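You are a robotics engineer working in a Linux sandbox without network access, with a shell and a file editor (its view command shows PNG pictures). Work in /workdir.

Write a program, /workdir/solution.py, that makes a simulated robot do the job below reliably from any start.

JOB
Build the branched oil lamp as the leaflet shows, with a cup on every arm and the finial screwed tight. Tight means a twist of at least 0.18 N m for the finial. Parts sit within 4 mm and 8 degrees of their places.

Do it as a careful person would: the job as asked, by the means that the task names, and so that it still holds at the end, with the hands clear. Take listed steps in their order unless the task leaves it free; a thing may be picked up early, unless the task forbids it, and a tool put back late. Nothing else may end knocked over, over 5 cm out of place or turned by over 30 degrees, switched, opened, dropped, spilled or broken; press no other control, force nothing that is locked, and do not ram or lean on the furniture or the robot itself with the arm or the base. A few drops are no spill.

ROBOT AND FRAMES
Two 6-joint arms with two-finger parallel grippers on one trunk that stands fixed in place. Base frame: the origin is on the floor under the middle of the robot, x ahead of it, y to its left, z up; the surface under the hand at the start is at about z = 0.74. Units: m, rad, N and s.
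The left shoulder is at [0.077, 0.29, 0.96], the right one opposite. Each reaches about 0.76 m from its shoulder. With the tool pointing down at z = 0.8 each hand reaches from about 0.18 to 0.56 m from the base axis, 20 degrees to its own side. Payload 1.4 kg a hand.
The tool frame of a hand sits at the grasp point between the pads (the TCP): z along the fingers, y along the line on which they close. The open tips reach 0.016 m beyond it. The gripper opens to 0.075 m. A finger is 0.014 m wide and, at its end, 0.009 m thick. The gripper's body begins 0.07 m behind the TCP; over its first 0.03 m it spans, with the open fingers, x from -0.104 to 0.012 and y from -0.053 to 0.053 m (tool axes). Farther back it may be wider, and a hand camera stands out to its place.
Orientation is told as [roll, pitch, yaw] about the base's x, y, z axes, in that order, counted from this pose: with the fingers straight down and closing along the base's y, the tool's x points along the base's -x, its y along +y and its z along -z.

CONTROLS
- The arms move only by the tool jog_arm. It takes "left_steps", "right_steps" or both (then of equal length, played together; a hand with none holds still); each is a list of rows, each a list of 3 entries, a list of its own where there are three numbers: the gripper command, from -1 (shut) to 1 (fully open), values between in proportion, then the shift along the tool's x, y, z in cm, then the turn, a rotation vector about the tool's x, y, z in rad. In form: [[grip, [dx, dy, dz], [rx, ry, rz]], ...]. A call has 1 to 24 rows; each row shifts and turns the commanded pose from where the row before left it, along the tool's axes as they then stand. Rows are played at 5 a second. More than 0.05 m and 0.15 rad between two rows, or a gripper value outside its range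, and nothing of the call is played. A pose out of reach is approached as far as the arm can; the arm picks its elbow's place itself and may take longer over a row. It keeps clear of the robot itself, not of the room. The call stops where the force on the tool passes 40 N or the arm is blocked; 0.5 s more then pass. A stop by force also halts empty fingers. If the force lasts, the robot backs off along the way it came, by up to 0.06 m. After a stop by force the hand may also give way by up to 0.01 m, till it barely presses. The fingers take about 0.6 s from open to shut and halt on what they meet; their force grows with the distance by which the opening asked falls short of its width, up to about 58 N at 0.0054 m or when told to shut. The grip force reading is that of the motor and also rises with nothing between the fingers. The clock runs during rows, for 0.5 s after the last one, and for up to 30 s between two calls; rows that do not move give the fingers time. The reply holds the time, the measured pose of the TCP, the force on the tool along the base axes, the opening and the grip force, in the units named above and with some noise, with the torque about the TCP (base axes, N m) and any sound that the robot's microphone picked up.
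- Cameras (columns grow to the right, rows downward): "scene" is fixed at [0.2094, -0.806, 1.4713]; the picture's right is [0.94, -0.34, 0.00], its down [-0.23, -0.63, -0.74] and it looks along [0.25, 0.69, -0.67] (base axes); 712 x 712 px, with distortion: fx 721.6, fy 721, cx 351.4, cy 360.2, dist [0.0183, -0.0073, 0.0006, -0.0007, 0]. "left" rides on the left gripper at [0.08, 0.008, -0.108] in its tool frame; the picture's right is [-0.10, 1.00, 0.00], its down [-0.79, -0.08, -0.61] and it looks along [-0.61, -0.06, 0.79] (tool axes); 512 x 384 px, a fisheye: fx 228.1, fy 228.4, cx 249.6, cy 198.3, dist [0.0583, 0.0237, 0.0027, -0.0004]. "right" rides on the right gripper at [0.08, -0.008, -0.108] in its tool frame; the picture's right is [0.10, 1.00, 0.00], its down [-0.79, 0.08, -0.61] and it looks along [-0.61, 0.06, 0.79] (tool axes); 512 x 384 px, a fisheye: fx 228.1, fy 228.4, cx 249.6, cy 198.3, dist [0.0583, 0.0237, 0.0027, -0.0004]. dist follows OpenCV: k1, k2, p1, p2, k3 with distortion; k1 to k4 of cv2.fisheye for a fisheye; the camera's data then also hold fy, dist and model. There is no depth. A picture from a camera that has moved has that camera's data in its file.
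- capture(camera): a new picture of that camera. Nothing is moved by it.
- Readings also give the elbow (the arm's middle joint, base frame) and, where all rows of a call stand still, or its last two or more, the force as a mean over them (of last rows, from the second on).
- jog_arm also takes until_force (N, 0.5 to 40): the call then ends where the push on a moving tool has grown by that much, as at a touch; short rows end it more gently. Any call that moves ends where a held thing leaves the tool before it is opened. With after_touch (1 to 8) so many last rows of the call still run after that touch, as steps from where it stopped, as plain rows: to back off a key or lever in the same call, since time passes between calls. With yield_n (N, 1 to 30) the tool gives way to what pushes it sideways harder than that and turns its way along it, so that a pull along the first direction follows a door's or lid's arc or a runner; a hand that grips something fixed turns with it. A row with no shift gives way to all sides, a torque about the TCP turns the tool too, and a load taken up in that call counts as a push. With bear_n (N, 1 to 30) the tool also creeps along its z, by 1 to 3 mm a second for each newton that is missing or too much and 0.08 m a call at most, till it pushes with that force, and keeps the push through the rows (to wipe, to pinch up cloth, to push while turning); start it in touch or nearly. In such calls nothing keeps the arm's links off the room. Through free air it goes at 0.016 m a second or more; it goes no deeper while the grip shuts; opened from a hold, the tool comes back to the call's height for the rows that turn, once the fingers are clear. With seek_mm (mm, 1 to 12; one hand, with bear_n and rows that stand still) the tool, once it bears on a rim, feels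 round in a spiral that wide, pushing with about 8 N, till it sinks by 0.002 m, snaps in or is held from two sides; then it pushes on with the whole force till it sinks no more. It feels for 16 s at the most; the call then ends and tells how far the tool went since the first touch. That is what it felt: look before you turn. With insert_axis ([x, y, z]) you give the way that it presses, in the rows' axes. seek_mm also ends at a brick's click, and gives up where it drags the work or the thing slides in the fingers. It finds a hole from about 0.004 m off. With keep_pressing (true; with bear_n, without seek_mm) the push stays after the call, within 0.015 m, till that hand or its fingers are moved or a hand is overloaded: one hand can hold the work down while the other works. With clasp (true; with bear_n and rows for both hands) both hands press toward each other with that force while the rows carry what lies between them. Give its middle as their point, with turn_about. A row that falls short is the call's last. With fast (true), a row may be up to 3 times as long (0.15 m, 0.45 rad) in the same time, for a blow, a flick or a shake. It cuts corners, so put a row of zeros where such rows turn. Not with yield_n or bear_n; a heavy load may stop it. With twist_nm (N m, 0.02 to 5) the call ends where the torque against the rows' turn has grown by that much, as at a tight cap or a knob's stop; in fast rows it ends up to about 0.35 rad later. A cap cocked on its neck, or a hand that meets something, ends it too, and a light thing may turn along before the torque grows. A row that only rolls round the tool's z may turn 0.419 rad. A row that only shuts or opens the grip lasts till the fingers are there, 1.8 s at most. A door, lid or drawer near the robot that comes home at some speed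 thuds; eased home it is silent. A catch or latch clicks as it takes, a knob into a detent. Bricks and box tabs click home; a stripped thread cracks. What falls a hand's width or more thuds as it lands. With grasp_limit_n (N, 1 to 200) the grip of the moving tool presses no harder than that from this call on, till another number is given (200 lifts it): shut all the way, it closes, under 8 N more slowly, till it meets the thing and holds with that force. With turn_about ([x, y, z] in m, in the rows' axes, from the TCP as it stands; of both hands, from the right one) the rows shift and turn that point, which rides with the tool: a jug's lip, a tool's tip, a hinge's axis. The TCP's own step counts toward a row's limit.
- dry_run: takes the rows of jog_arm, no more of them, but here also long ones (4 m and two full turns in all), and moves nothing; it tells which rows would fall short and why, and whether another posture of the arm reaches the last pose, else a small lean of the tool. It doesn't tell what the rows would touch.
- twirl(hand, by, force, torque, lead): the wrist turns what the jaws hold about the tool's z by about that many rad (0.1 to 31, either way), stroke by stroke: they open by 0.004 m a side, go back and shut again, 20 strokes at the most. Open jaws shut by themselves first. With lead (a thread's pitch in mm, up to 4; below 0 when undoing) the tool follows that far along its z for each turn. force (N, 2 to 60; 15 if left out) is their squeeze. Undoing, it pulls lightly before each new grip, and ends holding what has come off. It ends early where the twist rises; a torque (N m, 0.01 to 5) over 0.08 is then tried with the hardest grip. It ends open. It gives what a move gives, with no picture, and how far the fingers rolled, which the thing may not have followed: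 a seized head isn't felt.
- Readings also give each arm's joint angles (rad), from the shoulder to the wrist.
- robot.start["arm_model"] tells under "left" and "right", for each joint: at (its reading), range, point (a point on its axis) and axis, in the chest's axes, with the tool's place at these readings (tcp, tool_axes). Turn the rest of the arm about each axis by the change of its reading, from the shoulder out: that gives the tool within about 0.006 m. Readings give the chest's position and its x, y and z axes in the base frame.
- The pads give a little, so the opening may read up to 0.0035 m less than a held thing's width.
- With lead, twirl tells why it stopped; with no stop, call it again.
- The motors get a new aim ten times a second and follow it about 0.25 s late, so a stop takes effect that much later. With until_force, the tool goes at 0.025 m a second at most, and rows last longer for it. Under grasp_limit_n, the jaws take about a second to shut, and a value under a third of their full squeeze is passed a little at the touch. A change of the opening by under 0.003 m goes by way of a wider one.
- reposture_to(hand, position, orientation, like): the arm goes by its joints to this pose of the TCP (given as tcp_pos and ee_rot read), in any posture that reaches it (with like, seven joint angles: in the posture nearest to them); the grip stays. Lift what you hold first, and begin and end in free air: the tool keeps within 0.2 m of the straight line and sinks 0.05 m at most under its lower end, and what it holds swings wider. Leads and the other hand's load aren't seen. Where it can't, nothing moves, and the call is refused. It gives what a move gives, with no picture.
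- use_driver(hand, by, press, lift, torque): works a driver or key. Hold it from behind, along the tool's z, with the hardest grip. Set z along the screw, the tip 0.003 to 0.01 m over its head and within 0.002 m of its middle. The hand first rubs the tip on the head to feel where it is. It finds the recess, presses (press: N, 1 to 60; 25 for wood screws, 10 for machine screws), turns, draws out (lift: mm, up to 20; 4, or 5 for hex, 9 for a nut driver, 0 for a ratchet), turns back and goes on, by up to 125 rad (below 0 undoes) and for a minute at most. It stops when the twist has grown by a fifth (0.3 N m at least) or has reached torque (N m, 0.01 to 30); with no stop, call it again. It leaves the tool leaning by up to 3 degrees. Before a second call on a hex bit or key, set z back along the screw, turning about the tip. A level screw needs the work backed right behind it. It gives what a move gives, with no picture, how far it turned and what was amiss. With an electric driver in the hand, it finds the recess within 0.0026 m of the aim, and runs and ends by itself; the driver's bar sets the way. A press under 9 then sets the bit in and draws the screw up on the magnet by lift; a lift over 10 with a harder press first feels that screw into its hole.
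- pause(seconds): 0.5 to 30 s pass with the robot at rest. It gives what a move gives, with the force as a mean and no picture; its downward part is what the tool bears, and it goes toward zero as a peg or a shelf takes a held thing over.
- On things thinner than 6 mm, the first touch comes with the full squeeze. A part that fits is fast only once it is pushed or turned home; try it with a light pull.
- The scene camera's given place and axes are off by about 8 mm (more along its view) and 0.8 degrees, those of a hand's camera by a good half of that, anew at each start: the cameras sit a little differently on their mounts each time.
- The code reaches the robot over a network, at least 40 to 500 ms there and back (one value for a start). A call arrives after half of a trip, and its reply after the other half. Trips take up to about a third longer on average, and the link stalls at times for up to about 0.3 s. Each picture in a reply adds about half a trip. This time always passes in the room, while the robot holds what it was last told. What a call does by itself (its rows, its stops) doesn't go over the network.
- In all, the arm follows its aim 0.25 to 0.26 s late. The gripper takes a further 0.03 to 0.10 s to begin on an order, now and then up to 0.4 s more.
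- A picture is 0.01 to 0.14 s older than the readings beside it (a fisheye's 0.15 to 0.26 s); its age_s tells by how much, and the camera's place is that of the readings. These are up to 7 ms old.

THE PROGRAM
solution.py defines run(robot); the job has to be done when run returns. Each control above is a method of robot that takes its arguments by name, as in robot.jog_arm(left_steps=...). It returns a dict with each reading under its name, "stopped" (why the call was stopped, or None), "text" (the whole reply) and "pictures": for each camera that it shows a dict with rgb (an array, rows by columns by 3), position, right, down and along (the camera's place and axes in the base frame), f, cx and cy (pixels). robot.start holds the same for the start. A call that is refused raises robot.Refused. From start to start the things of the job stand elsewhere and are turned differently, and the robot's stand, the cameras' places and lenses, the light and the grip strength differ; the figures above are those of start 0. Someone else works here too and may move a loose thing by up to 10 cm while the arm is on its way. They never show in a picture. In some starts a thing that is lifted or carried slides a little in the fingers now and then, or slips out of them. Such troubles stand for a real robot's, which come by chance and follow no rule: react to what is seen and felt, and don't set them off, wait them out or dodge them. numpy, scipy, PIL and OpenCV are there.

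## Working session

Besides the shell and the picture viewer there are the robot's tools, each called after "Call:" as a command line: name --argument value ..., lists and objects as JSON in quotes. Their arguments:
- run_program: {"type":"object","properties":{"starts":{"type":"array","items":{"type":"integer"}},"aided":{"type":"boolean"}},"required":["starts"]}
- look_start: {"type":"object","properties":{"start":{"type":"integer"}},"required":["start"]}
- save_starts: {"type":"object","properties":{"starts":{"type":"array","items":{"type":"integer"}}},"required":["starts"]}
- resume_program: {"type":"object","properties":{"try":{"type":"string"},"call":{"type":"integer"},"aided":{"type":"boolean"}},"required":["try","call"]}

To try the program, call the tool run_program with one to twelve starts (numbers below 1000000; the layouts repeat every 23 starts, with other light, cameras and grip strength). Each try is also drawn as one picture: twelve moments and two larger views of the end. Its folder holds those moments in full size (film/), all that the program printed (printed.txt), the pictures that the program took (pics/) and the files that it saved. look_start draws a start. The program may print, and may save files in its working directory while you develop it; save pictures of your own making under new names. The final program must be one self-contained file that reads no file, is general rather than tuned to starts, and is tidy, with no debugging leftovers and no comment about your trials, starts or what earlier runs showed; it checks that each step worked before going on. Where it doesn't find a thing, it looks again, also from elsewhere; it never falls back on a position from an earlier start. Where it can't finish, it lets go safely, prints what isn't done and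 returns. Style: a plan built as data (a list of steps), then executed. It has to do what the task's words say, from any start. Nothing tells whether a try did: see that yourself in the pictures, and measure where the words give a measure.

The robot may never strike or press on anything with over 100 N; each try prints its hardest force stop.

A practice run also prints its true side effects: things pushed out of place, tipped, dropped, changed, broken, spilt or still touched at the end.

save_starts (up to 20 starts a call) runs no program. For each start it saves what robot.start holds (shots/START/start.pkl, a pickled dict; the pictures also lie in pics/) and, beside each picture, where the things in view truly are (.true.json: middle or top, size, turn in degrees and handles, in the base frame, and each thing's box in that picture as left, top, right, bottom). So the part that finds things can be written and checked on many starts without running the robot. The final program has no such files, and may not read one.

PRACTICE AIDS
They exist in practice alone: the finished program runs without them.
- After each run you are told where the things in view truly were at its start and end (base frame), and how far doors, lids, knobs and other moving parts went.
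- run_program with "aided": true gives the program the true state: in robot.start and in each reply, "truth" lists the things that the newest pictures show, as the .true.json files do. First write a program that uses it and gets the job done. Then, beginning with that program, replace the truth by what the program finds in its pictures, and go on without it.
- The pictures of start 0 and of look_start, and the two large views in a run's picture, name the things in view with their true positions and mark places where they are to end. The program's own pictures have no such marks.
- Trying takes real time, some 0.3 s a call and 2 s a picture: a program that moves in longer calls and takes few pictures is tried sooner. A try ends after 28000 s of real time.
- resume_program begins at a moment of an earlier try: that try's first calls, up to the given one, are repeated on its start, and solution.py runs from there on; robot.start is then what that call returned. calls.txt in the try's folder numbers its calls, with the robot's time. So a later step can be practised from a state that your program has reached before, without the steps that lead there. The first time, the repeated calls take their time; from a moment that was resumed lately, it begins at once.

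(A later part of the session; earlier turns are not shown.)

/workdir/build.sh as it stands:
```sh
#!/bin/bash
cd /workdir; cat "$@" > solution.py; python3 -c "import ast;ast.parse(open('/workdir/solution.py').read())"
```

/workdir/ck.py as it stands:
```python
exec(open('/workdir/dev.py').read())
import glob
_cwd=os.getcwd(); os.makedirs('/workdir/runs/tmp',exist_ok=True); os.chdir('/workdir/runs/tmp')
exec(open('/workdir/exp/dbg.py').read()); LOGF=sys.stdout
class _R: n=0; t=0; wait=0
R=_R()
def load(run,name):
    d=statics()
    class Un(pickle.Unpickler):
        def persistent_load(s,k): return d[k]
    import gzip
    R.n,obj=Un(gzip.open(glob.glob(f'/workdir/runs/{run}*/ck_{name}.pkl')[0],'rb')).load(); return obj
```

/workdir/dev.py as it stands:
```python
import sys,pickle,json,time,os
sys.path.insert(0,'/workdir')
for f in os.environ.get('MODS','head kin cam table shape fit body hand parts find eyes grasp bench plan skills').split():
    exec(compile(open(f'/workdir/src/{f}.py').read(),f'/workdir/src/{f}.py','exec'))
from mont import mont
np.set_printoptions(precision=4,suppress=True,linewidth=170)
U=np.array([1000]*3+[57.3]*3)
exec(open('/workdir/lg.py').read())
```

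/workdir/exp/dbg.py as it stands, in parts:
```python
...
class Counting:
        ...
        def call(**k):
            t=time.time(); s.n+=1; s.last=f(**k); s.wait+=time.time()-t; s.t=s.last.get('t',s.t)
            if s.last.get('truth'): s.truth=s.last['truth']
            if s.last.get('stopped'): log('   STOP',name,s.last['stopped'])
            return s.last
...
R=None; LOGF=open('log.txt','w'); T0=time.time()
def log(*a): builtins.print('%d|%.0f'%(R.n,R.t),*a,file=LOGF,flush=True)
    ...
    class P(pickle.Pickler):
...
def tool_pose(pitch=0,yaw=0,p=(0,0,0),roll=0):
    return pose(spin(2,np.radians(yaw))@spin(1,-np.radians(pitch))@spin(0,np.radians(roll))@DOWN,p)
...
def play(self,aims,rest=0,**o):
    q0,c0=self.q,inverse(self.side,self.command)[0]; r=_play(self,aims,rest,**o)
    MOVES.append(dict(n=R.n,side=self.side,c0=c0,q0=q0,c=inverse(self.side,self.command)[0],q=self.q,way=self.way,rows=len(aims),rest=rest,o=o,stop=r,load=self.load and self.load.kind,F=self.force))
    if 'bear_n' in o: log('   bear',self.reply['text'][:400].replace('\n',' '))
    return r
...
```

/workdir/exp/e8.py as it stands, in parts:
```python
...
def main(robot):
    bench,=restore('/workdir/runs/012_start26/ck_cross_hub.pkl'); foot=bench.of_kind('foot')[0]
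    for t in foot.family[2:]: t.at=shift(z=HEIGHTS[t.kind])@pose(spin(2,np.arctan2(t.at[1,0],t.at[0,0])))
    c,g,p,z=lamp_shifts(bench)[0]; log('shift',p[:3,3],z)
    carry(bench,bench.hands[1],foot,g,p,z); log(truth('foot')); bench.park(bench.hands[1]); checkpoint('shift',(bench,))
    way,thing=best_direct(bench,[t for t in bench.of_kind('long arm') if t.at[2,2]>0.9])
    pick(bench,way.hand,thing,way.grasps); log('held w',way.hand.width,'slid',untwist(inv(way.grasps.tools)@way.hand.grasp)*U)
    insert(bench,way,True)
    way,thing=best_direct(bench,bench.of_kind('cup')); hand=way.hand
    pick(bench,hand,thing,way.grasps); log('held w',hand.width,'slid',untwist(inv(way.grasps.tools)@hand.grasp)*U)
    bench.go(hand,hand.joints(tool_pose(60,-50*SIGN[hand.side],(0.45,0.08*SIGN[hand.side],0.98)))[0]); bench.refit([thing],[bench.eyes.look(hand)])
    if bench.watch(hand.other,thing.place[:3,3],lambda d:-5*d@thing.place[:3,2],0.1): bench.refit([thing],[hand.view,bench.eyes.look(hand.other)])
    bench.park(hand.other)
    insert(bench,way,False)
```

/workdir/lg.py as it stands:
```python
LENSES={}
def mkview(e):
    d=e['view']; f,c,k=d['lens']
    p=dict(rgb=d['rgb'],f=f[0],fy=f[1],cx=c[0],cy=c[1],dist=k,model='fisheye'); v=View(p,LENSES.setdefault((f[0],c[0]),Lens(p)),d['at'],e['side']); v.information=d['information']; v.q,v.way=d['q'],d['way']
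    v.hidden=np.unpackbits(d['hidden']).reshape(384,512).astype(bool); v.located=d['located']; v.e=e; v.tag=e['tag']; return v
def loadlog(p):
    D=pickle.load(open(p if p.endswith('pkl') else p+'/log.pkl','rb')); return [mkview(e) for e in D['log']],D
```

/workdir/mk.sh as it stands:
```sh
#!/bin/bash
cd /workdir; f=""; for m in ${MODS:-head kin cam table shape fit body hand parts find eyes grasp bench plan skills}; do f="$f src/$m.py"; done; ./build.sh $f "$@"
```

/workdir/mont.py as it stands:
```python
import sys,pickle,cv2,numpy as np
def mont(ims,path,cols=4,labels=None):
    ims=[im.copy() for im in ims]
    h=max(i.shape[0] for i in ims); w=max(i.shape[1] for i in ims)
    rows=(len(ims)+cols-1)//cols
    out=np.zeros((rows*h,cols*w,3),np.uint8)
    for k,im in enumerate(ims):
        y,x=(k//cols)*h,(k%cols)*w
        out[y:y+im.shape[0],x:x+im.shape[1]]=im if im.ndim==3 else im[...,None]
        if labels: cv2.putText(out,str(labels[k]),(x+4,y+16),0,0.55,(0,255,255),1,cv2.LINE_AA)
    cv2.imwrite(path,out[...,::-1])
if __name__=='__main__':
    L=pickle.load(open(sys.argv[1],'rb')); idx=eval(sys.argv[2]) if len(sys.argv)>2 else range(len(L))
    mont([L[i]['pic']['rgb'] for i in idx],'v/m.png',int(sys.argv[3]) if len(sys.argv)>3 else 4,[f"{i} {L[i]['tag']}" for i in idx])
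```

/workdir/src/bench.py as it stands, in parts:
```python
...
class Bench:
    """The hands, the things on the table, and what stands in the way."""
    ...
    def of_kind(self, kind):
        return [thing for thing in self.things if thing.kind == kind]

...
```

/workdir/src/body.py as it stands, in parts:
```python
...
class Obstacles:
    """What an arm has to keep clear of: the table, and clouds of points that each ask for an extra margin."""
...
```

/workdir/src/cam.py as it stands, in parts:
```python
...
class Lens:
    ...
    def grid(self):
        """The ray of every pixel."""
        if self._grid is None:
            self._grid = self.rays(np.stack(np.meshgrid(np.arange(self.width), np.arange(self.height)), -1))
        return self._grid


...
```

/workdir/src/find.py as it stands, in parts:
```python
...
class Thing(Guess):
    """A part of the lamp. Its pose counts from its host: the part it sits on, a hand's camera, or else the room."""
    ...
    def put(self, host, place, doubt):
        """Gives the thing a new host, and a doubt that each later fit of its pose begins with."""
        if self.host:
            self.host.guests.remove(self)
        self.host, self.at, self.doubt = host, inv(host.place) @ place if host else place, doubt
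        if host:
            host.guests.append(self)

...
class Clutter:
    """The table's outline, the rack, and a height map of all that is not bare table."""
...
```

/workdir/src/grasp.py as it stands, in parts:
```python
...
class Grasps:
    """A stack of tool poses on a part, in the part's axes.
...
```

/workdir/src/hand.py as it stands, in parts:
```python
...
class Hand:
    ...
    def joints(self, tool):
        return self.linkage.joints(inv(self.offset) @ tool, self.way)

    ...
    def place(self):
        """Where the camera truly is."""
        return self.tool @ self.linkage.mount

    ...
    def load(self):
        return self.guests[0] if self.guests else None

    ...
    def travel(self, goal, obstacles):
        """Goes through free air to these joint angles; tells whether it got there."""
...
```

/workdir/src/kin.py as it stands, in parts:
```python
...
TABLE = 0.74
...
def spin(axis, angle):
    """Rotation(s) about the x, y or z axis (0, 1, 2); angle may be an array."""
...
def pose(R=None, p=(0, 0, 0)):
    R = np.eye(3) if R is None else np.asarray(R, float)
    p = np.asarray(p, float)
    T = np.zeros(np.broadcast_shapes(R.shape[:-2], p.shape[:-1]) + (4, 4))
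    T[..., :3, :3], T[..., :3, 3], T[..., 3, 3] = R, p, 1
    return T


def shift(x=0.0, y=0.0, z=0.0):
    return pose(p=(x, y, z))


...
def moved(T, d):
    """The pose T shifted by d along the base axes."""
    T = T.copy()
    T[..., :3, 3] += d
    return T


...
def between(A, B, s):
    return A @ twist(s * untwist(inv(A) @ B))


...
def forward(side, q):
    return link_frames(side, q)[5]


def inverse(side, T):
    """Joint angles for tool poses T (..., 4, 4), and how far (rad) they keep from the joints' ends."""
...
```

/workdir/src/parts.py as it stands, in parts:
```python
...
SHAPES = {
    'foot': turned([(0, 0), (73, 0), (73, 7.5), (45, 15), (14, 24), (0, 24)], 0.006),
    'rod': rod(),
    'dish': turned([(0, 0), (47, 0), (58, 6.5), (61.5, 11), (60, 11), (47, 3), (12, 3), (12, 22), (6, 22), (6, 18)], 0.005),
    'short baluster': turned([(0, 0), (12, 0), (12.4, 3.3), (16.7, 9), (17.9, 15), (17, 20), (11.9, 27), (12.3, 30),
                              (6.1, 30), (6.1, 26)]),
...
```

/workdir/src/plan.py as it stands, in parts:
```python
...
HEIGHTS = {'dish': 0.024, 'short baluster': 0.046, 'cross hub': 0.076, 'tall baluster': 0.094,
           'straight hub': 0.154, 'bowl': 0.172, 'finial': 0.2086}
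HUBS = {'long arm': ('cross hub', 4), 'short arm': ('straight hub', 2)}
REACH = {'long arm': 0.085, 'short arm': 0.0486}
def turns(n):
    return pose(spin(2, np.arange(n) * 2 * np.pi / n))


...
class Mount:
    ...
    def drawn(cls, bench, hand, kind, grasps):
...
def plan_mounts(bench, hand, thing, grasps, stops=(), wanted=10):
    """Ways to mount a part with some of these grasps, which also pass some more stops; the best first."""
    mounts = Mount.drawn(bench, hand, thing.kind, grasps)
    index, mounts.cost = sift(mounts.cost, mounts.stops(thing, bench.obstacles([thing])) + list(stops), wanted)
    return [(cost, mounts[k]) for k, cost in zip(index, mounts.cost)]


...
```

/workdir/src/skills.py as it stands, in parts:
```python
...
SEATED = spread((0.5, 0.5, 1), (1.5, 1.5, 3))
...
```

View /workdir/runs/013_start26/film.png

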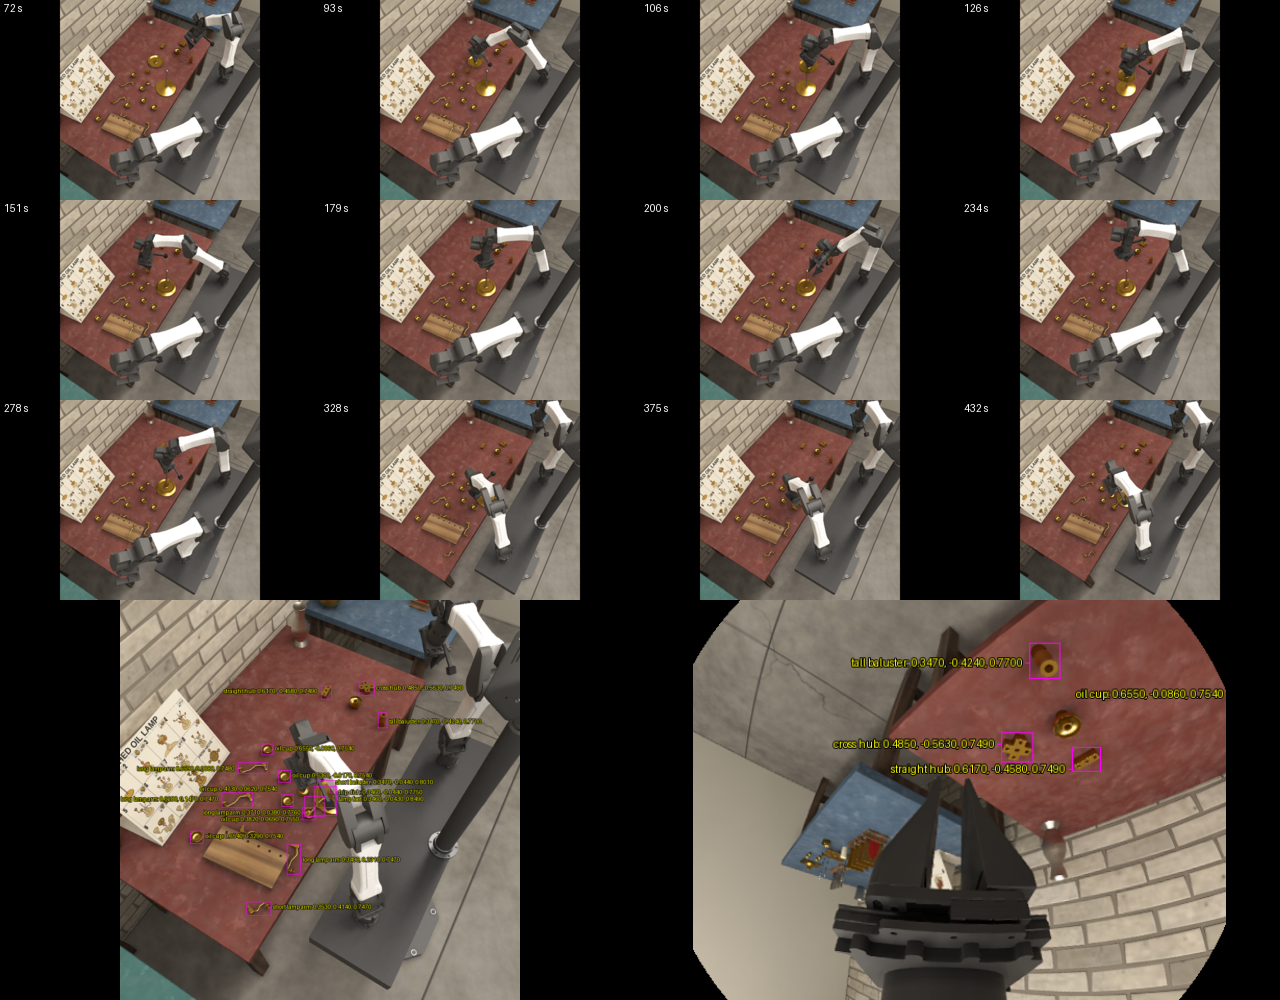

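```bash
cd /workdir; export OMP_NUM_THREADS=1
cat > t10.py <<'E'
exec(open('dev.py').read())
np.set_printoptions(precision=2)
M=pickle.load(open('runs/013_start26/moves.pkl','rb'))
for m in M:
    if m['side']=='left' and 246<m['n']<268 or 296<m['n']<318: print(m['n'],m['rows'],'dc',np.degrees(m['c']-m['c0']),'dq',np.degrees(m['q']-m['q0']),'c-q',np.degrees(m['c']-m['q']))
E
python3 t10.py; cat > t11.py <<'E'
exec(open('dev.py').read())
for n in range(23,46):
    V,D=loadlog(f'ds/{n}.pkl'); C=Clutter(V); g=C.grid[C.bare]
    print(n,[round(float(g[np.abs(g[:,1]-y)<0.01][:,0].min()),3) for y in (-0.2,-0.1,0,0.2)],end='; ',flush=True)
E
python3 t11.py
```

```text
248 1 dc [ 0.12  1.92  1.46 -2.97  0.09 -1.32] dq [ 0.1   1.69  0.7  -2.04  0.05 -0.69] c-q [ 0.22  0.1   0.38 -0.69  0.08 -0.15]
249 1 dc [ 0.02 -1.03  0.19 -0.29  0.04 -0.31] dq [ 0.09 -0.15  0.46 -0.81  0.09 -0.31] c-q [ 0.15 -0.79  0.1  -0.17  0.03 -0.15]
250 1 dc [-0.16 -0.48 -0.88  1.22 -0.15  0.  ] dq [-0.01 -0.38 -0.56  0.94 -0.   -0.02] c-q [ 0.   -0.89 -0.22  0.11 -0.11 -0.13]
251 1 dc [-0.15  0.48  0.85 -1.06 -0.15  0.04] dq [-0.09 -0.04  0.49 -0.87 -0.03 -0.01] c-q [-0.06 -0.37  0.14 -0.08 -0.24 -0.08]
253 1 dc [-0.15  1.94 -1.53  1.22 -0.28 -0.8 ] dq [-0.01  1.28 -0.79  0.83 -0.13 -0.56] c-q [-0.19  0.29 -0.6   0.31 -0.38 -0.31]
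254 1 dc [-0.14  0.03 -0.17 -0.96  0.04 -0.24] dq [-0.12  0.59 -0.94 -0.14 -0.03 -0.53] c-q [-0.22 -0.27  0.16 -0.5  -0.32 -0.03]
255 1 dc [-0.05 -1.2   1.36 -0.42  0.1   0.69] dq [-0.04 -0.37  0.88 -0.2  -0.04  0.68] c-q [-0.22 -1.1   0.64 -0.72 -0.17 -0.02]
256 1 dc [-0.01 -0.2  -0.33  0.11  0.21 -0.71] dq [ 0.03 -0.51  0.11 -0.17  0.12 -0.47] c-q [-0.26 -0.79  0.2  -0.44 -0.07 -0.26]
258 1 dc [-0.05  1.67 -2.17  1.94  0.46 -1.28] dq [-0.12  0.91 -2.06  1.6   0.38 -1.53] c-q [-0.19 -0.03  0.09 -0.1   0.01 -0.02]
259 1 dc [ 0.14  0.13  1.06 -1.01 -0.54  0.65] dq [ 0.03  0.17  0.63 -0.65 -0.2   0.38] c-q [-0.07 -0.07  0.52 -0.46 -0.34  0.25]
260 1 dc [ 0.14 -0.17 -0.51  0.98 -0.07 -0.14] dq [ 0.1  -0.01  0.14  0.38 -0.05  0.06] c-q [-0.04 -0.23 -0.12  0.14 -0.35  0.05]
261 1 dc [ 0.11 -0.12 -0.88 -0.18  0.08 -0.3 ] dq [ 0.16  0.07 -0.75  0.01  0.05 -0.16] c-q [-0.1  -0.43 -0.25 -0.05 -0.32 -0.09]
263 1 dc [-0.57  0.55 -0.66  0.78  0.09 -1.54] dq [-0.38  0.02 -0.69  0.73  0.07 -1.28] c-q [-0.28  0.1  -0.23 -0.   -0.3  -0.35]
264 1 dc [-0.14  0.53  0.09  0.05 -0.08 -0.16] dq [-0.28  0.45  0.04 -0.06 -0.11 -0.26] c-q [-0.15  0.17 -0.18  0.11 -0.27 -0.26]
265 1 dc [ 0.28  0.08 -0.05  0.29  0.19  0.25] dq [ 0.29  0.01  0.21 -0.08  0.13  0.04] c-q [-0.15  0.24 -0.45  0.48 -0.21 -0.05]
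266 1 dc [ 0.04  0.06 -0.74  0.6  -0.13  0.18] dq [ 0.01  0.14 -0.84  0.8   0.02  0.1 ] c-q [-0.12  0.16 -0.35  0.28 -0.36  0.02]
298 2 dc [-0.29  0.88  3.54 -5.59 -0.1  -0.71] dq [-0.06  0.81  3.24 -5.24  0.12 -0.24] c-q [-0.21  0.4  -0.11 -0.28  0.1  -0.49]
299 1 dc [-0.28  0.07 -0.87  0.99 -0.52 -0.15] dq [-0.18  0.14 -0.23  0.58 -0.32 -0.  ] c-q [-0.31  0.33 -0.75  0.13 -0.11 -0.64]
300 1 dc [-0.1  -0.28 -0.07 -0.94  0.32 -0.15] dq [-0.04  0.12 -0.71 -0.42  0.23 -0.  ] c-q [-0.37 -0.06 -0.11 -0.38 -0.02 -0.79]
301 1 dc [-0.06 -0.72  1.24  0.54 -0.23 -0.15] dq [-0.06 -0.29  1.05  0.04 -0.08 -0.54] c-q [-0.36 -0.49  0.08  0.13 -0.17 -0.39]
303 1 dc [-0.05  1.37 -0.4  -0.7  -0.09  0.94] dq [-0.04  0.47 -0.08 -0.17 -0.02  0.85] c-q [-0.37  0.42 -0.25 -0.41 -0.24 -0.3 ]
304 1 dc [-0.01  0.28 -0.16 -0.42 -0.05 -0.62] dq [-0.16  0.23 -0.02 -0.73 -0.12 -0.55] c-q [-0.22  0.47 -0.39 -0.1  -0.17 -0.37]
305 1 dc [ 0.32  0.05 -0.11  1.01  0.23  0.65] dq [ 0.33  0.21 -0.18  0.84  0.43  0.5 ] c-q [-0.23  0.3  -0.33  0.06 -0.37 -0.22]
306 1 dc [ 0.02 -0.63  0.46 -1.18 -0.85 -0.47] dq [-0.07 -0.09  0.45 -1.15 -0.75 -0.19] c-q [-0.13 -0.24 -0.32  0.03 -0.47 -0.49]
308 1 dc [ 0.55 -0.65 -0.99  1.94  1.71  2.2 ] dq [ 0.32 -0.5  -0.88  2.01  1.08  1.87] c-q [ 0.1  -0.39 -0.43 -0.04  0.16 -0.16]
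309 1 dc [ 0.22  0.88  1.06 -1.41  0.14  0.06] dq [ 0.3   0.34  0.44 -1.17  0.12  0.11] c-q [ 0.02  0.14  0.2  -0.28  0.18 -0.21]
310 1 dc [-0.16 -0.36  0.06  1.1   0.02 -0.14] dq [-0.2  -0.05  0.78  0.67  0.1  -0.  ] c-q [ 0.06 -0.16 -0.52  0.16  0.1  -0.35]
311 1 dc [-0.08 -0.16 -1.32 -0.85 -0.28 -0.14] dq [ 0.    0.09 -1.6  -0.45 -0.02 -0.32] c-q [-0.02 -0.41 -0.24 -0.25 -0.16 -0.17]
313 1 dc [-0.07  0.21  0.57  1.43  0.13  0.77] dq [ 0.02 -0.04  0.02  1.24  0.06  0.65] c-q [-0.11 -0.16  0.31 -0.06 -0.09 -0.06]
314 1 dc [-0.09  0.38  0.52 -1.16  0.03 -0.57] dq [-0.11 -0.07  0.59 -0.65 -0.04 -0.22] c-q [-0.09  0.29  0.24 -0.57 -0.02 -0.41]
315 1 dc [ 0.05  0.62 -1.02  0.54  0.17 -0.09] dq [ 0.04  0.47 -0.21  0.15  0.09 -0.4 ] c-q [-0.07  0.44 -0.57 -0.19  0.06 -0.11]
316 1 dc [ 0.04 -0.57 -0.28  0.07 -0.06  0.73] dq [-0.03 -0.02 -0.23 -0.15  0.13  0.35] c-q [-0.   -0.12 -0.62  0.03 -0.13  0.27]
23 [0.29, 0.29, 0.29, 0.29]; 24 [0.239, 0.239, 0.239, 0.239]; 25 [0.194, 0.197, 0.197, 0.203]; 26 [0.284, 0.287, 0.29, 0.299]; 27 [0.29, 0.293, 0.293, 0.296]; 28 [0.29, 0.29, 0.29, 0.287]; 29 [0.287, 0.287, 0.29, 0.29]; 30 [0.254, 0.254, 0.254, 0.254]; 31 [0.185, 0.185, 0.185, 0.185]; 32 [0.245, 0.245, 0.245, 0.245]; 33 [0.203, 0.203, 0.203, 0.2]; 34 [0.284, 0.287, 0.287, 0.29]; 35 [0.191, 0.194, 0.194, 0.191]; 36 [0.278, 0.278, 0.278, 0.275]; 37 [0.287, 0.284, 0.284, 0.281]; 38 [0.233, 0.233, 0.233, 0.23]; 39 [0.26, 0.26, 0.26, 0.26]; 40 [0.251, 0.248, 0.245, 0.242]; 41 [0.281, 0.278, 0.278, 0.272]; 42 [0.239, 0.239, 0.239, 0.236]; 43 [0.275, 0.275, 0.275, 0.275]; 44 [0.281, 0.281, 0.281, 0.281]; 45 [0.2, 0.194, 0.194, 0.197]; 
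```

```bash
cd /workdir; cat > exp/e9.py <<'E'
def main(robot):
    bench=Bench(robot); h=bench.hands[1]; rng=np.random.default_rng(0); D=[]
    goal=tool_pose(15,30,(0.38,-0.1,0.88)); h.travel(h.joints(goal)[0],Obstacles())
    def rec(tag): D.append((tag,R.t,inverse(h.side,h.command)[0],h.q))
    def wait(n):
        for _ in range(n): h.call('pause',seconds=0.5); rec('pause')
    base=h.command; rec('start'); wait(3)
    for k in range(14):
        h.play([moved(base,rng.normal(0,0.004,3))],rest=0); rec('step'); wait(2)
    for k in range(14):
        h.play([moved(base,rng.normal(0,0.004,3))],rest=0); rec('stepb')
        for _ in range(2): h.play([],rest=1); rec('rest')
    for k in range(14):
        h.play([moved(base,rng.normal(0,0.004,3))],rest=5); rec('long'); wait(1)
    for k in range(14):
        a=h.command; b=moved(base,rng.normal(0,0.004,3)); h.play([between(a,b,s) for s in np.arange(1,7)/6],rest=0); rec('slow'); wait(1)
    for k in range(14):
        q=inverse(h.side,moved(base,rng.normal(0,0.004,3)))[0]
        h.play([forward(h.side,q+h.FRICTION*a) for a in (3,3,-2.4,-2.4,1.9,1.9,-1.5,-1.5,1.1,1.1,-0.8,-0.8,0)],rest=0); rec('degauss'); wait(1)
    pickle.dump(D,open('D.pkl','wb')); log(h.reply['text'])
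E
./mk.sh exp/dbg.py exp/e9.py
```

```text
(no output)
```

Call:
run_program --starts '[26]' --aided true

```text
start 26: the program ran to its end; ended at 215 s after 172 calls; force stops 0; side effects: tree foot is still touched; picture: runs/014_start26/film.png
truly, at the start (base frame, m): lamp foot middle [0.395, -0.114, 0.849], turned 152.0 degrees; drip dish middle [0.586, -0.287, 0.751], turned 76.0 degrees; short baluster middle [0.583, -0.167, 0.755], turned 65.0 degrees; cross hub middle [0.485, -0.563, 0.749], turned 38.0 degrees; long lamp arm middle [0.349, 0.231, 0.747], turned 101.0 degrees; oil cup middle [0.536, -0.017, 0.754], turned -11.0 degrees; long lamp arm middle [0.418, 0.295, 0.769], turned 96.0 degrees; oil cup middle [0.383, 0.072, 0.754], turned 163.0 degrees; long lamp arm middle [0.628, 0.147, 0.747], turned 64.0 degrees; oil cup middle [0.655, -0.086, 0.754], turned 14.0 degrees; long lamp arm middle [0.659, 0.008, 0.748], turned 55.0 degrees; oil cup middle [0.473, 0.062, 0.754], turned -150.0 degrees; tall baluster middle [0.347, -0.424, 0.77], turned -124.0 degrees; straight hub middle [0.617, -0.458, 0.749], turned 96.0 degrees; short lamp arm middle [0.353, 0.414, 0.747], turned -115.0 degrees; oil cup middle [0.654, 0.329, 0.754], turned 111.0 degrees
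truly, at the end (base frame, m): lamp foot middle [0.401, -0.106, 0.849], turned 155.0 degrees; drip dish middle [0.586, -0.287, 0.751], turned 76.0 degrees; short baluster middle [0.583, -0.167, 0.755], turned 65.0 degrees; cross hub middle [0.485, -0.563, 0.749], turned 38.0 degrees; long lamp arm middle [0.349, 0.231, 0.747], turned 101.0 degrees; oil cup middle [0.536, -0.017, 0.754], turned -11.0 degrees; long lamp arm middle [0.418, 0.295, 0.769], turned 96.0 degrees; oil cup middle [0.383, 0.072, 0.754], turned 163.0 degrees; long lamp arm middle [0.628, 0.147, 0.747], turned 64.0 degrees; oil cup middle [0.655, -0.086, 0.754], turned 14.0 degrees; long lamp arm middle [0.659, 0.008, 0.748], turned 55.0 degrees; oil cup middle [0.473, 0.062, 0.754], turned -150.0 degrees; tall baluster middle [0.347, -0.424, 0.77], turned -124.0 degrees; straight hub middle [0.617, -0.458, 0.749], turned 96.0 degrees; short lamp arm middle [0.353, 0.414, 0.747], turned -115.0 degrees; oil cup middle [0.654, 0.329, 0.754], turned 111.0 degrees
```

```bash
cd /workdir; sed -i 's/tool_pose(15,30,(0.38,-0.1,0.88))/tool_pose(15,-20,(0.45,-0.32,0.88))/' exp/e9.py; ./mk.sh exp/dbg.py exp/e9.py
```

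```text
(no output)
```

Call:
run_program --starts '[26]' --aided true

```text
start 26: the program ran to its end; ended at 215 s after 172 calls; force stops 0; side effects: none; picture: runs/015_start26/film.png
truly, at the start (base frame, m): lamp foot middle [0.395, -0.114, 0.849], turned 152.0 degrees; drip dish middle [0.586, -0.287, 0.751], turned 76.0 degrees; short baluster middle [0.583, -0.167, 0.755], turned 65.0 degrees; cross hub middle [0.485, -0.563, 0.749], turned 38.0 degrees; long lamp arm middle [0.349, 0.231, 0.747], turned 101.0 degrees; oil cup middle [0.536, -0.017, 0.754], turned -11.0 degrees; long lamp arm middle [0.418, 0.295, 0.769], turned 96.0 degrees; oil cup middle [0.383, 0.072, 0.754], turned 163.0 degrees; long lamp arm middle [0.628, 0.147, 0.747], turned 64.0 degrees; oil cup middle [0.655, -0.086, 0.754], turned 14.0 degrees; long lamp arm middle [0.659, 0.008, 0.748], turned 55.0 degrees; oil cup middle [0.473, 0.062, 0.754], turned -150.0 degrees; tall baluster middle [0.347, -0.424, 0.77], turned -124.0 degrees; straight hub middle [0.617, -0.458, 0.749], turned 96.0 degrees; short lamp arm middle [0.353, 0.414, 0.747], turned -115.0 degrees; oil cup middle [0.654, 0.329, 0.754], turned 111.0 degrees
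truly, at the end (base frame, m): lamp foot middle [0.395, -0.114, 0.849], turned 152.0 degrees; drip dish middle [0.586, -0.287, 0.751], turned 76.0 degrees; short baluster middle [0.583, -0.167, 0.755], turned 65.0 degrees; cross hub middle [0.485, -0.563, 0.749], turned 38.0 degrees; long lamp arm middle [0.349, 0.231, 0.747], turned 101.0 degrees; oil cup middle [0.536, -0.017, 0.754], turned -11.0 degrees; long lamp arm middle [0.418, 0.295, 0.769], turned 96.0 degrees; oil cup middle [0.383, 0.072, 0.754], turned 163.0 degrees; long lamp arm middle [0.628, 0.147, 0.747], turned 64.0 degrees; oil cup middle [0.655, -0.086, 0.754], turned 14.0 degrees; long lamp arm middle [0.659, 0.008, 0.748], turned 55.0 degrees; oil cup middle [0.473, 0.062, 0.754], turned -150.0 degrees; tall baluster middle [0.347, -0.424, 0.77], turned -124.0 degrees; straight hub middle [0.617, -0.458, 0.749], turned 96.0 degrees; short lamp arm middle [0.353, 0.414, 0.747], turned -115.0 degrees; oil cup middle [0.654, 0.329, 0.754], turned 111.0 degrees
```

```bash
cd /workdir; export OMP_NUM_THREADS=1; cat > t10.py <<'E'
exec(open('dev.py').read())
np.set_printoptions(precision=2)
D=pickle.load(open('runs/015_start26/D.pkl','rb'))
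for tag in ('step','stepb','long','slow','degauss'):
    I=[i for i,d in enumerate(D) if d[0]==tag]; E=np.degrees([D[i][3]-D[i][2] for i in I]); P=np.array([forward('right',D[i][3])[:3,3]-forward('right',D[i][2])[:3,3] for i in I])*1e3
    print(tag,'mean',E.mean(0),'sd',E.std(0),'xyz',P.mean(0),P.std(0))
    for k in (1,2)[:1+('step' in tag)]:
        print('   creep',np.sqrt((np.degrees([D[i+k][3]-D[i+k-1][3] for i in I])**2).mean(0)))
for i,d in enumerate(D):
    if 3<i<22 or 45<i<64: print(d[0],d[1],np.degrees(d[2]-D[i-1][2])[1:4],np.degrees(d[3]-D[i-1][3])[1:4],np.degrees(d[2]-d[3])[1:4])
E
python3 t10.py
```

```text
step mean [ 0.06 -0.01  0.01  0.07 -0.07  0.04] sd [0.14 0.5  0.39 0.29 0.16 0.17] xyz [-0.32  0.66  0.01] [0.81 1.   1.95]
   creep [0.03 0.04 0.06 0.05 0.06 0.05]
   creep [0.01 0.01 0.02 0.01 0.   0.01]
stepb mean [ 0.04  0.09 -0.01  0.12 -0.03  0.02] sd [0.12 0.49 0.38 0.37 0.11 0.15] xyz [-0.56  0.37 -0.55] [0.97 0.82 2.6 ]
   creep [0.04 0.08 0.09 0.08 0.06 0.04]
   creep [0.01 0.02 0.03 0.03 0.01 0.03]
long mean [ 0.05  0.01  0.08 -0.02  0.11  0.04] sd [0.15 0.48 0.3  0.33 0.1  0.17] xyz [-0.36  0.07 -0.41] [1.   0.92 2.38]
   creep [0.01 0.01 0.02 0.01 0.   0.01]
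slow mean [-0.01  0.04 -0.08  0.15  0.07 -0.04] sd [0.16 0.39 0.29 0.27 0.11 0.21] xyz [-0.28 -0.24  0.06] [0.61 1.04 2.1 ]
   creep [0.03 0.03 0.05 0.07 0.05 0.04]
degauss mean [-0.01  0.07 -0.   -0.12  0.06  0.04] sd [0.08 0.13 0.15 0.14 0.08 0.12] xyz [ 0.41 -0.26 -0.43] [0.53 0.57 0.61]
   creep [0.05 0.05 0.09 0.09 0.05 0.05]
step 5.9 [-0.05 -0.53  0.58] [-0.   -0.06  0.17] [ 0.12  0.03 -0.17]
pause 7.0 [0. 0. 0.] [0. 0. 0.] [ 0.12  0.03 -0.17]
pause 8.0 [0. 0. 0.] [ 0. -0. -0.] [ 0.12  0.03 -0.17]
step 8.8 [ 0.07  0.17 -0.25] [-0.02  0.05 -0.04] [ 0.2   0.15 -0.38]
pause 9.8 [0. 0. 0.] [ 0.02 -0.03  0.01] [ 0.18  0.18 -0.39]
pause 10.9 [0. 0. 0.] [0. 0. 0.] [ 0.18  0.18 -0.39]
step 11.6 [ 1.23 -0.8  -0.37] [ 1.28 -0.4  -0.57] [ 0.14 -0.22 -0.18]
pause 12.7 [0. 0. 0.] [-0.06 -0.    0.05] [ 0.2  -0.22 -0.23]
pause 13.8 [0. 0. 0.] [-0.  0.  0.] [ 0.2  -0.22 -0.23]
step 14.5 [-2.29  2.64 -0.42] [-1.49  2.09 -0.21] [-0.6   0.32 -0.44]
pause 15.6 [0. 0. 0.] [ 0.04 -0.02  0.01] [-0.64  0.34 -0.45]
pause 16.6 [0. 0. 0.] [0. 0. 0.] [-0.64  0.34 -0.45]
step 17.4 [-0.54  2.01 -1.45] [-0.81  2.25 -1.74] [-0.37  0.09 -0.16]
pause 18.4 [0. 0. 0.] [-0.03 -0.    0.03] [-0.34  0.1  -0.18]
pause 19.5 [0. 0. 0.] [0. 0. 0.] [-0.34  0.1  -0.18]
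step 20.2 [ 1.08 -2.44  1.35] [ 0.14 -1.82  0.86] [ 0.6  -0.52  0.3 ]
pause 21.3 [0. 0. 0.] [ 0.02 -0.08  0.02] [ 0.58 -0.44  0.29]
pause 22.4 [0. 0. 0.] [ 0. -0. -0.] [ 0.57 -0.44  0.29]
stepb 46.0 [ 0.1   1.02 -1.04] [ 0.28  0.29 -0.47] [ 0.29  0.37 -0.22]
rest 46.8 [0. 0. 0.] [-0.01 -0.02  0.02] [ 0.3   0.39 -0.24]
rest 47.6 [0. 0. 0.] [0. 0. 0.] [ 0.3   0.39 -0.24]
stepb 48.3 [-1.83  1.05  0.8 ] [-0.88  1.43  0.42] [-0.65  0.01  0.14]
rest 49.1 [0. 0. 0.] [ 0.01  0.01 -0.02] [-0.66 -0.    0.16]
rest 49.8 [0. 0. 0.] [0. 0. 0.] [-0.66 -0.    0.16]
stepb 50.6 [ 2.18 -1.66 -0.52] [ 1.21 -1.54 -0.33] [ 0.31 -0.11 -0.02]
rest 51.3 [0. 0. 0.] [-0.03 -0.    0.03] [ 0.34 -0.11 -0.06]
rest 52.1 [0. 0. 0.] [ 0.01  0.01 -0.02] [ 0.33 -0.13 -0.04]
stepb 52.9 [-2.57  3.46 -0.96] [-1.39  2.61 -0.28] [-0.85  0.72 -0.71]
rest 53.6 [0. 0. 0.] [ 0.01  0.03 -0.04] [-0.86  0.69 -0.67]
rest 54.4 [0. 0. 0.] [0. 0. 0.] [-0.86  0.69 -0.67]
stepb 55.2 [-0.02  0.24 -0.21] [-0.33  0.37 -0.25] [-0.55  0.56 -0.62]
rest 56.0 [0. 0. 0.] [ 0.12 -0.08  0.08] [-0.67  0.65 -0.7 ]
rest 56.7 [0. 0. 0.] [0. 0. 0.] [-0.67  0.65 -0.7 ]
stepb 57.5 [ 2.   -1.86 -0.2 ] [ 0.98 -1.06 -0.56] [ 0.35 -0.15 -0.35]
rest 58.2 [0. 0. 0.] [-0.06  0.07 -0.12] [ 0.41 -0.22 -0.23]
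rest 59.0 [0. 0. 0.] [ 0. -0. -0.] [ 0.41 -0.22 -0.23]
```

```bash
cd /workdir; cat > exp/e9.py <<'E'
def main(robot):
    bench=Bench(robot); h=bench.hands[1]; rng=np.random.default_rng(0); D=[]
    F=np.radians([0.14,0.45,0.35,0.32,0.14,0.17])
    def rec(tag): D.append((tag,R.t,inverse(h.side,h.command)[0],h.q))
    alt=lambda a,r: np.repeat(np.array(a)*(-1)**np.arange(len(a)),r).tolist()+[0]
    V={'a':(alt([2,1.7,1.45,1.2,1,0.8,0.6],2),(1,1,-1,1,1,-1)),
       'b':(alt([2,1.7,1.45,1.2,1,0.8,0.6],2),(1,1,1,1,1,1)),
       'c':(alt(np.linspace(3,0.5,14),1),(1,1,-1,1,1,-1)),
       'd':(alt([1.8,1.4,1.0,0.6],2),(1,1,-1,1,1,-1)),
       'e':(alt(np.linspace(2,0.4,11),2),(1,1,-1,1,1,-1)),
       'f':(alt(np.linspace(2,0.4,14),1),(1,1,-1,1,1,-1)),
       'g':(alt(np.linspace(1.2,0.2,10),1),(1,1,-1,1,1,-1))}
    for p,goal in enumerate((tool_pose(15,-20,(0.45,-0.32,0.88)),tool_pose(45,0,(0.65,-0.3,0.86)))):
        h.travel(h.joints(goal)[0],Obstacles()); base=h.command
        for tag,(A,S) in V.items():
            for k in range(12):
                q=inverse(h.side,moved(base,rng.normal(0,0.004,3)))[0]
                h.play([forward(h.side,q+F*S*a) for a in A],rest=1); rec(tag+str(p))
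    pickle.dump(D,open('D.pkl','wb'))
E
./mk.sh exp/dbg.py exp/e9.py
```

```text
(no output)
```

Call:
run_program --starts '[27]' --aided true

```text
start 27: the program ran to its end; ended at 661 s after 170 calls; force stops 0; side effects: none; picture: runs/016_start27/film.png
truly, at the start (base frame, m): lamp foot middle [0.527, 0.03, 0.849], turned -106.0 degrees; drip dish middle [0.703, -0.151, 0.751], turned 105.0 degrees; short baluster middle [0.362, -0.207, 0.755], turned 133.0 degrees; cross hub middle [0.734, -0.363, 0.749], turned -1.0 degrees; long lamp arm middle [0.374, 0.408, 0.769], turned 91.0 degrees; oil cup middle [0.543, 0.159, 0.754], turned 173.0 degrees; long lamp arm middle [0.414, 0.409, 0.769], turned 91.0 degrees; oil cup middle [0.63, 0.196, 0.754], turned -112.0 degrees; long lamp arm middle [0.454, 0.409, 0.769], turned 91.0 degrees; oil cup middle [0.337, 0.143, 0.754], turned 97.0 degrees; long lamp arm middle [0.592, 0.285, 0.747], turned 10.0 degrees; oil cup middle [0.487, 0.239, 0.754], turned -6.0 degrees; tall baluster middle [0.457, -0.15, 0.77], turned -58.0 degrees; straight hub middle [0.373, -0.063, 0.749], turned 19.0 degrees; short lamp arm middle [0.412, 0.24, 0.747], turned 6.0 degrees; oil cup middle [0.364, 0.055, 0.754], turned -108.0 degrees
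truly, at the end (base frame, m): lamp foot middle [0.527, 0.03, 0.849], turned -106.0 degrees; drip dish middle [0.703, -0.151, 0.751], turned 105.0 degrees; short baluster middle [0.362, -0.207, 0.755], turned 133.0 degrees; cross hub middle [0.734, -0.363, 0.749], turned -1.0 degrees; long lamp arm middle [0.374, 0.408, 0.769], turned 91.0 degrees; oil cup middle [0.543, 0.159, 0.754], turned 173.0 degrees; long lamp arm middle [0.414, 0.409, 0.769], turned 91.0 degrees; oil cup middle [0.63, 0.196, 0.754], turned -112.0 degrees; long lamp arm middle [0.454, 0.409, 0.769], turned 91.0 degrees; oil cup middle [0.337, 0.143, 0.754], turned 97.0 degrees; long lamp arm middle [0.592, 0.285, 0.747], turned 10.0 degrees; oil cup middle [0.487, 0.239, 0.754], turned -6.0 degrees; tall baluster middle [0.457, -0.15, 0.77], turned -58.0 degrees; straight hub middle [0.373, -0.063, 0.749], turned 19.0 degrees; short lamp arm middle [0.412, 0.24, 0.747], turned 6.0 degrees; oil cup middle [0.364, 0.055, 0.754], turned -108.0 degrees
```

```bash
cd /workdir; export OMP_NUM_THREADS=1; cat > t10.py <<'E'
exec(open('dev.py').read())
np.set_printoptions(precision=2)
D=pickle.load(open(sys.argv[1]+'/D.pkl','rb'))
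for tag in sorted({d[0] for d in D}):
    I=[i for i,d in enumerate(D) if d[0]==tag]; E=np.degrees([D[i][3]-D[i][2] for i in I]); P=np.array([forward('right',D[i][3])[:3,3]-forward('right',D[i][2])[:3,3] for i in I])*1e3
    print(tag,'mean',E.mean(0),'sd',E.std(0),'xyz',P.mean(0),P.std(0))
E
python3 t10.py runs/016_start27; tail -1 runs/016_start27/log.txt
```

```text
a0 mean [ 0.04  0.04  0.16 -0.08  0.03  0.04] sd [0.08 0.1  0.15 0.18 0.09 0.13] xyz [-0.58  0.23 -0.98] [0.47 0.39 0.69]
a1 mean [ 0.08  0.13  0.06  0.26  0.09 -0.08] sd [0.05 0.11 0.17 0.21 0.1  0.1 ] xyz [-1.37  0.55 -2.29] [0.38 0.47 1.13]
b0 mean [ 0.05  0.11 -0.22  0.33  0.04  0.07] sd [0.06 0.15 0.26 0.22 0.09 0.1 ] xyz [-0.31  0.31  0.13] [0.47 0.34 0.38]
b1 mean [ 0.04  0.24 -0.01  0.51 -0.01 -0.04] sd [0.05 0.15 0.17 0.18 0.09 0.13] xyz [-2.12  0.42 -3.59] [0.65 0.41 1.52]
c0 mean [ 0.02  0.13 -0.05  0.11  0.05  0.1 ] sd [0.07 0.11 0.21 0.2  0.09 0.08] xyz [-0.38  0.09 -0.7 ] [0.36 0.33 0.56]
c1 mean [ 0.02  0.21  0.    0.35 -0.12 -0.08] sd [0.07 0.11 0.19 0.15 0.11 0.09] xyz [-1.57  0.48 -2.99] [0.46 0.5  1.11]
d0 mean [ 0.04  0.15 -0.03  0.05  0.1   0.16] sd [0.08 0.13 0.2  0.15 0.09 0.07] xyz [-0.22  0.14 -0.9 ] [0.54 0.4  0.86]
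d1 mean [ 0.02  0.27  0.13  0.14 -0.06 -0.07] sd [0.08 0.12 0.19 0.22 0.15 0.1 ] xyz [-1.56  0.31 -3.89] [0.46 0.59 1.09]
e0 mean [ 0.09  0.22  0.12 -0.03  0.12  0.13] sd [0.05 0.07 0.17 0.13 0.09 0.06] xyz [-0.77  0.39 -1.93] [0.51 0.4  0.6 ]
e1 mean [-0.04  0.22  0.32 -0.08 -0.17 -0.04] sd [0.05 0.09 0.22 0.21 0.09 0.08] xyz [-1.67  0.06 -4.2 ] [0.4  0.49 0.92]
f0 mean [-0.01  0.15  0.18 -0.04  0.11  0.06] sd [0.07 0.11 0.14 0.13 0.06 0.12] xyz [-1.03 -0.3  -1.79] [0.52 0.47 0.4 ]
f1 mean [-0.09  0.24  0.11  0.03 -0.16 -0.14] sd [0.05 0.13 0.25 0.22 0.12 0.08] xyz [-1.03 -0.57 -3.26] [0.45 0.71 1.07]
g0 mean [-0.03  0.18  0.11  0.    0.05 -0.08] sd [0.09 0.19 0.16 0.13 0.13 0.14] xyz [-0.9  -0.38 -1.68] [0.38 0.36 0.82]
g1 mean [ 0.01  0.29 -0.03  0.09 -0.14 -0.07] sd [0.08 0.23 0.15 0.14 0.19 0.16] xyz [-0.64  0.44 -2.95] [0.4  0.42 2.04]
170|661 end real 222 wait 221 cpu 3
```

```bash
cd /workdir; export OMP_NUM_THREADS=1
cat > t12.py <<'E'
exec(open('ck.py').read())
bench,=load('012','cross_hub'); foot=bench.of_kind('foot')[0]; bench.fixed=Obstacles()
base=foot.family; bench.things=list(base)
for t in base[2:]: t.at=shift(z=HEIGHTS[t.kind])
rod=base[1]; hub=base[4]
def add(kind,host,at):
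    t=Thing(kind,shift(5,0,0)); t.put(host,host.place@at,SEATED); bench.things.append(t); return t
def drop(t): t.put(None,shift(5,0,0),SEATED); bench.things.remove(t)
G={k:Grasps.drawn(k,bench.rng,True,count=8000) for k in SHAPES if k!='rod'}
def cost(hand,kind,seats):
    global free_seats
    free_seats=lambda b,k: seats
    t=Thing(kind,shift(5,0,0)); M=plan_mounts(bench,hand,t,G[kind],wanted=3)
    return '%4.1f'%M[0][0] if M else '   -'
S4=turns(4)@shift(x=0.021,z=0.018)
for xy in eval(sys.argv[1]):
  for yaw in (0,22,45,67):
    foot.at=pose(spin(2,np.radians(yaw)),(*xy,TABLE)); out={h:[] for h in bench.hands}
    for k in range(4):
        o=[add('long arm',hub,S4[j]) for j in range(4) if j!=k]
        for h in bench.hands: out[h].append(cost(h,'long arm',[(hub,S4[k])]))
        for t in o: drop(t)
    A=[add('long arm',hub,s) for s in S4]; C=[add('cup',a,shift(x=.085,z=.0245)) for a in A]
    for h in bench.hands: out[h].append('|')
    for k in range(4):
        drop(C[k])
        for h in bench.hands: out[h].append(cost(h,'cup',[(A[k],shift(x=.085,z=.0245)@t) for t in turns(72)]))
        C[k]=add('cup',A[k],shift(x=.085,z=.0245))
    h=bench.hands[1]
    out[h]+=['| tb',cost(h,'tall baluster',[(rod,shift(z=.094)@t) for t in turns(72)])]
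    tb=add('tall baluster',rod,shift(z=.094)); sh=add('straight hub',rod,shift(z=.154)); out[h].append('sa')
    for k in range(4):
        for h in bench.hands: out[h].append(cost(h,'short arm',[(sh,S4[k])]))
    for t in [sh,tb]+C+A: drop(t)
    print(xy,'%2d'%yaw,'R',*out[bench.hands[1]],' L',*out[bench.hands[0]],flush=True)
E
time python3 t12.py "[(0.30,-0.02),(0.33,-0.08),(0.365,-0.04),(0.365,-0.12),(0.42,-0.1)]"
```

```text
(0.3, -0.02)  0 R  1.6  1.6    -    - |  0.7  0.7  0.6  0.6 | tb  1.4 sa  1.8  1.2    -  1.2  L  1.8    -  3.1  1.9 |  0.7  0.6  0.7  0.7  2.3  1.4  3.1  1.5
(0.3, -0.02) 22 R  1.6  1.6    -  1.9 |  0.7  0.7  0.6  0.6 | tb  1.3 sa  1.8  1.2    -  1.5  L  1.7    -  1.7  2.2 |  0.7  0.6  0.7  0.8    -  1.4  2.3  1.5
(0.3, -0.02) 45 R  1.6  1.6    -  1.6 |  0.7  0.6  0.6  0.6 | tb  1.4 sa  1.8  1.3    -  1.1  L  1.6    -  1.7  2.2 |  0.7  0.6  0.7  0.8    -  1.3    -  1.5
(0.3, -0.02) 67 R  1.6  1.7    -  1.6 |  0.7  0.6  0.6  0.7 | tb  1.4 sa  1.8  1.4    -  1.1  L  2.1    -  1.8  2.1 |  0.7  0.7  0.7  0.7  2.1  1.4    -  1.5
(0.33, -0.08)  0 R  1.6  1.6    -    - |  0.7  0.7  0.6  0.6 | tb  1.2 sa  1.7  1.1    -  1.3  L    -    -  3.3    - |  0.8  0.7  0.7  0.9    -  1.3  3.1  1.8
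(0.33, -0.08) 22 R  1.6  1.6    -  1.7 |  0.7  0.6  0.6  0.6 | tb  1.3 sa  1.7  1.2    -  1.2  L    -    -  1.8    - |  0.7  0.7  0.7  1.0    -  1.3    -  1.6
(0.33, -0.08) 45 R  1.6  1.6    -  1.6 |  0.7  0.6  0.6  0.6 | tb  1.4 sa  1.7  1.3    -  1.1  L  1.9    -    -    - |  0.7  0.7  0.7  0.9    -  1.3    -  1.6
(0.33, -0.08) 67 R  1.6  1.8    -  1.6 |  0.7  0.6  0.6  0.6 | tb  1.3 sa  1.7  1.6    -  1.0  L  2.6    -    -    - |  0.7  0.7  0.8  0.9  2.5  1.3    -  1.8
(0.365, -0.04)  0 R  1.7  1.6    -    - |  0.7  0.7  0.6  0.6 | tb  1.3 sa  2.0  1.2    -  1.3  L    -    -    -    - |  0.8  0.7  0.7  0.8    -  1.4    -  1.8
(0.365, -0.04) 22 R  1.7  1.6    -  1.7 |  0.7  0.7  0.6  0.6 | tb  1.2 sa  2.0  1.2    -  1.3  L    -    -  1.7    - |  0.7  0.7  0.7  0.9    -  1.3    -  1.6
(0.365, -0.04) 45 R  1.7  1.6    -  1.7 |  0.7  0.6  0.6  0.7 | tb  1.3 sa  2.0  1.4    -  1.2  L  1.9    -  2.1    - |  0.7  0.7  0.7  0.9    -  1.3    -  1.6
(0.365, -0.04) 67 R  1.7  1.9    -  1.6 |  0.7  0.6  0.6  0.7 | tb  1.3 sa  2.0  1.6    -  1.1  L  1.9    -    -    - |  0.7  0.7  0.8  0.9  2.6  1.3    -  1.7
(0.365, -0.12)  0 R  1.6  1.6    -  2.1 |  0.7  0.7  0.6  0.6 | tb  1.4 sa  1.7  1.1    -  1.5  L    -    -    -    - |  1.0  0.7  0.7  1.3    -  1.3    -    -
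(0.365, -0.12) 22 R  1.6  1.6    -  1.6 |  0.7  0.6  0.6  0.6 | tb  1.3 sa  1.8  1.3    -  1.1  L    -    -    -    - |  0.9  0.7  0.7  1.4    -  1.2    -    -
(0.365, -0.12) 45 R  1.6  1.6    -  1.6 |  0.7  0.6  0.6  0.6 | tb  1.4 sa  1.8  1.3    -  1.0  L    -    -    -    - |  0.8  0.7  0.8  1.4    -  1.2    -    -
(0.365, -0.12) 67 R  1.6  2.5    -  1.6 |  0.7  0.6  0.6  0.7 | tb  1.4 sa  1.8  1.4    -  1.0  L  2.8    -    -    - |  0.7  0.7  0.9  1.2    -  1.3    -    -
(0.42, -0.1)  0 R  1.7  1.6    -  2.1 |  0.7  0.7  0.6  0.6 | tb  1.3 sa  2.0  1.3    -  1.4  L    -    -    -    - |  1.3  0.7  0.7  1.3    -  1.4    -    -
(0.42, -0.1) 22 R  1.7  1.6    -  1.7 |  0.7  0.7  0.6  0.6 | tb  1.4 sa  2.0  1.3    -  1.3  L    -    -    -    - |  1.0  0.7  0.7  1.8    -  1.4    -    -
(0.42, -0.1) 45 R  1.7  1.7    -  1.6 |  0.7  0.6  0.6  0.7 | tb  1.4 sa  2.0  1.5    -  1.2  L    -    -    -    - |  0.8  0.7  0.8    -    -  1.2    -    -
(0.42, -0.1) 67 R  1.7    -    -  1.7 |  0.7  0.6  0.6  0.7 | tb  1.4 sa  2.0  1.3    -  1.2  L    -    -    -    - |  0.7  0.7  1.0  1.5    -  1.4    -    -
real	2m56.841s
user	2m53.376s
sys	0m3.440s
```

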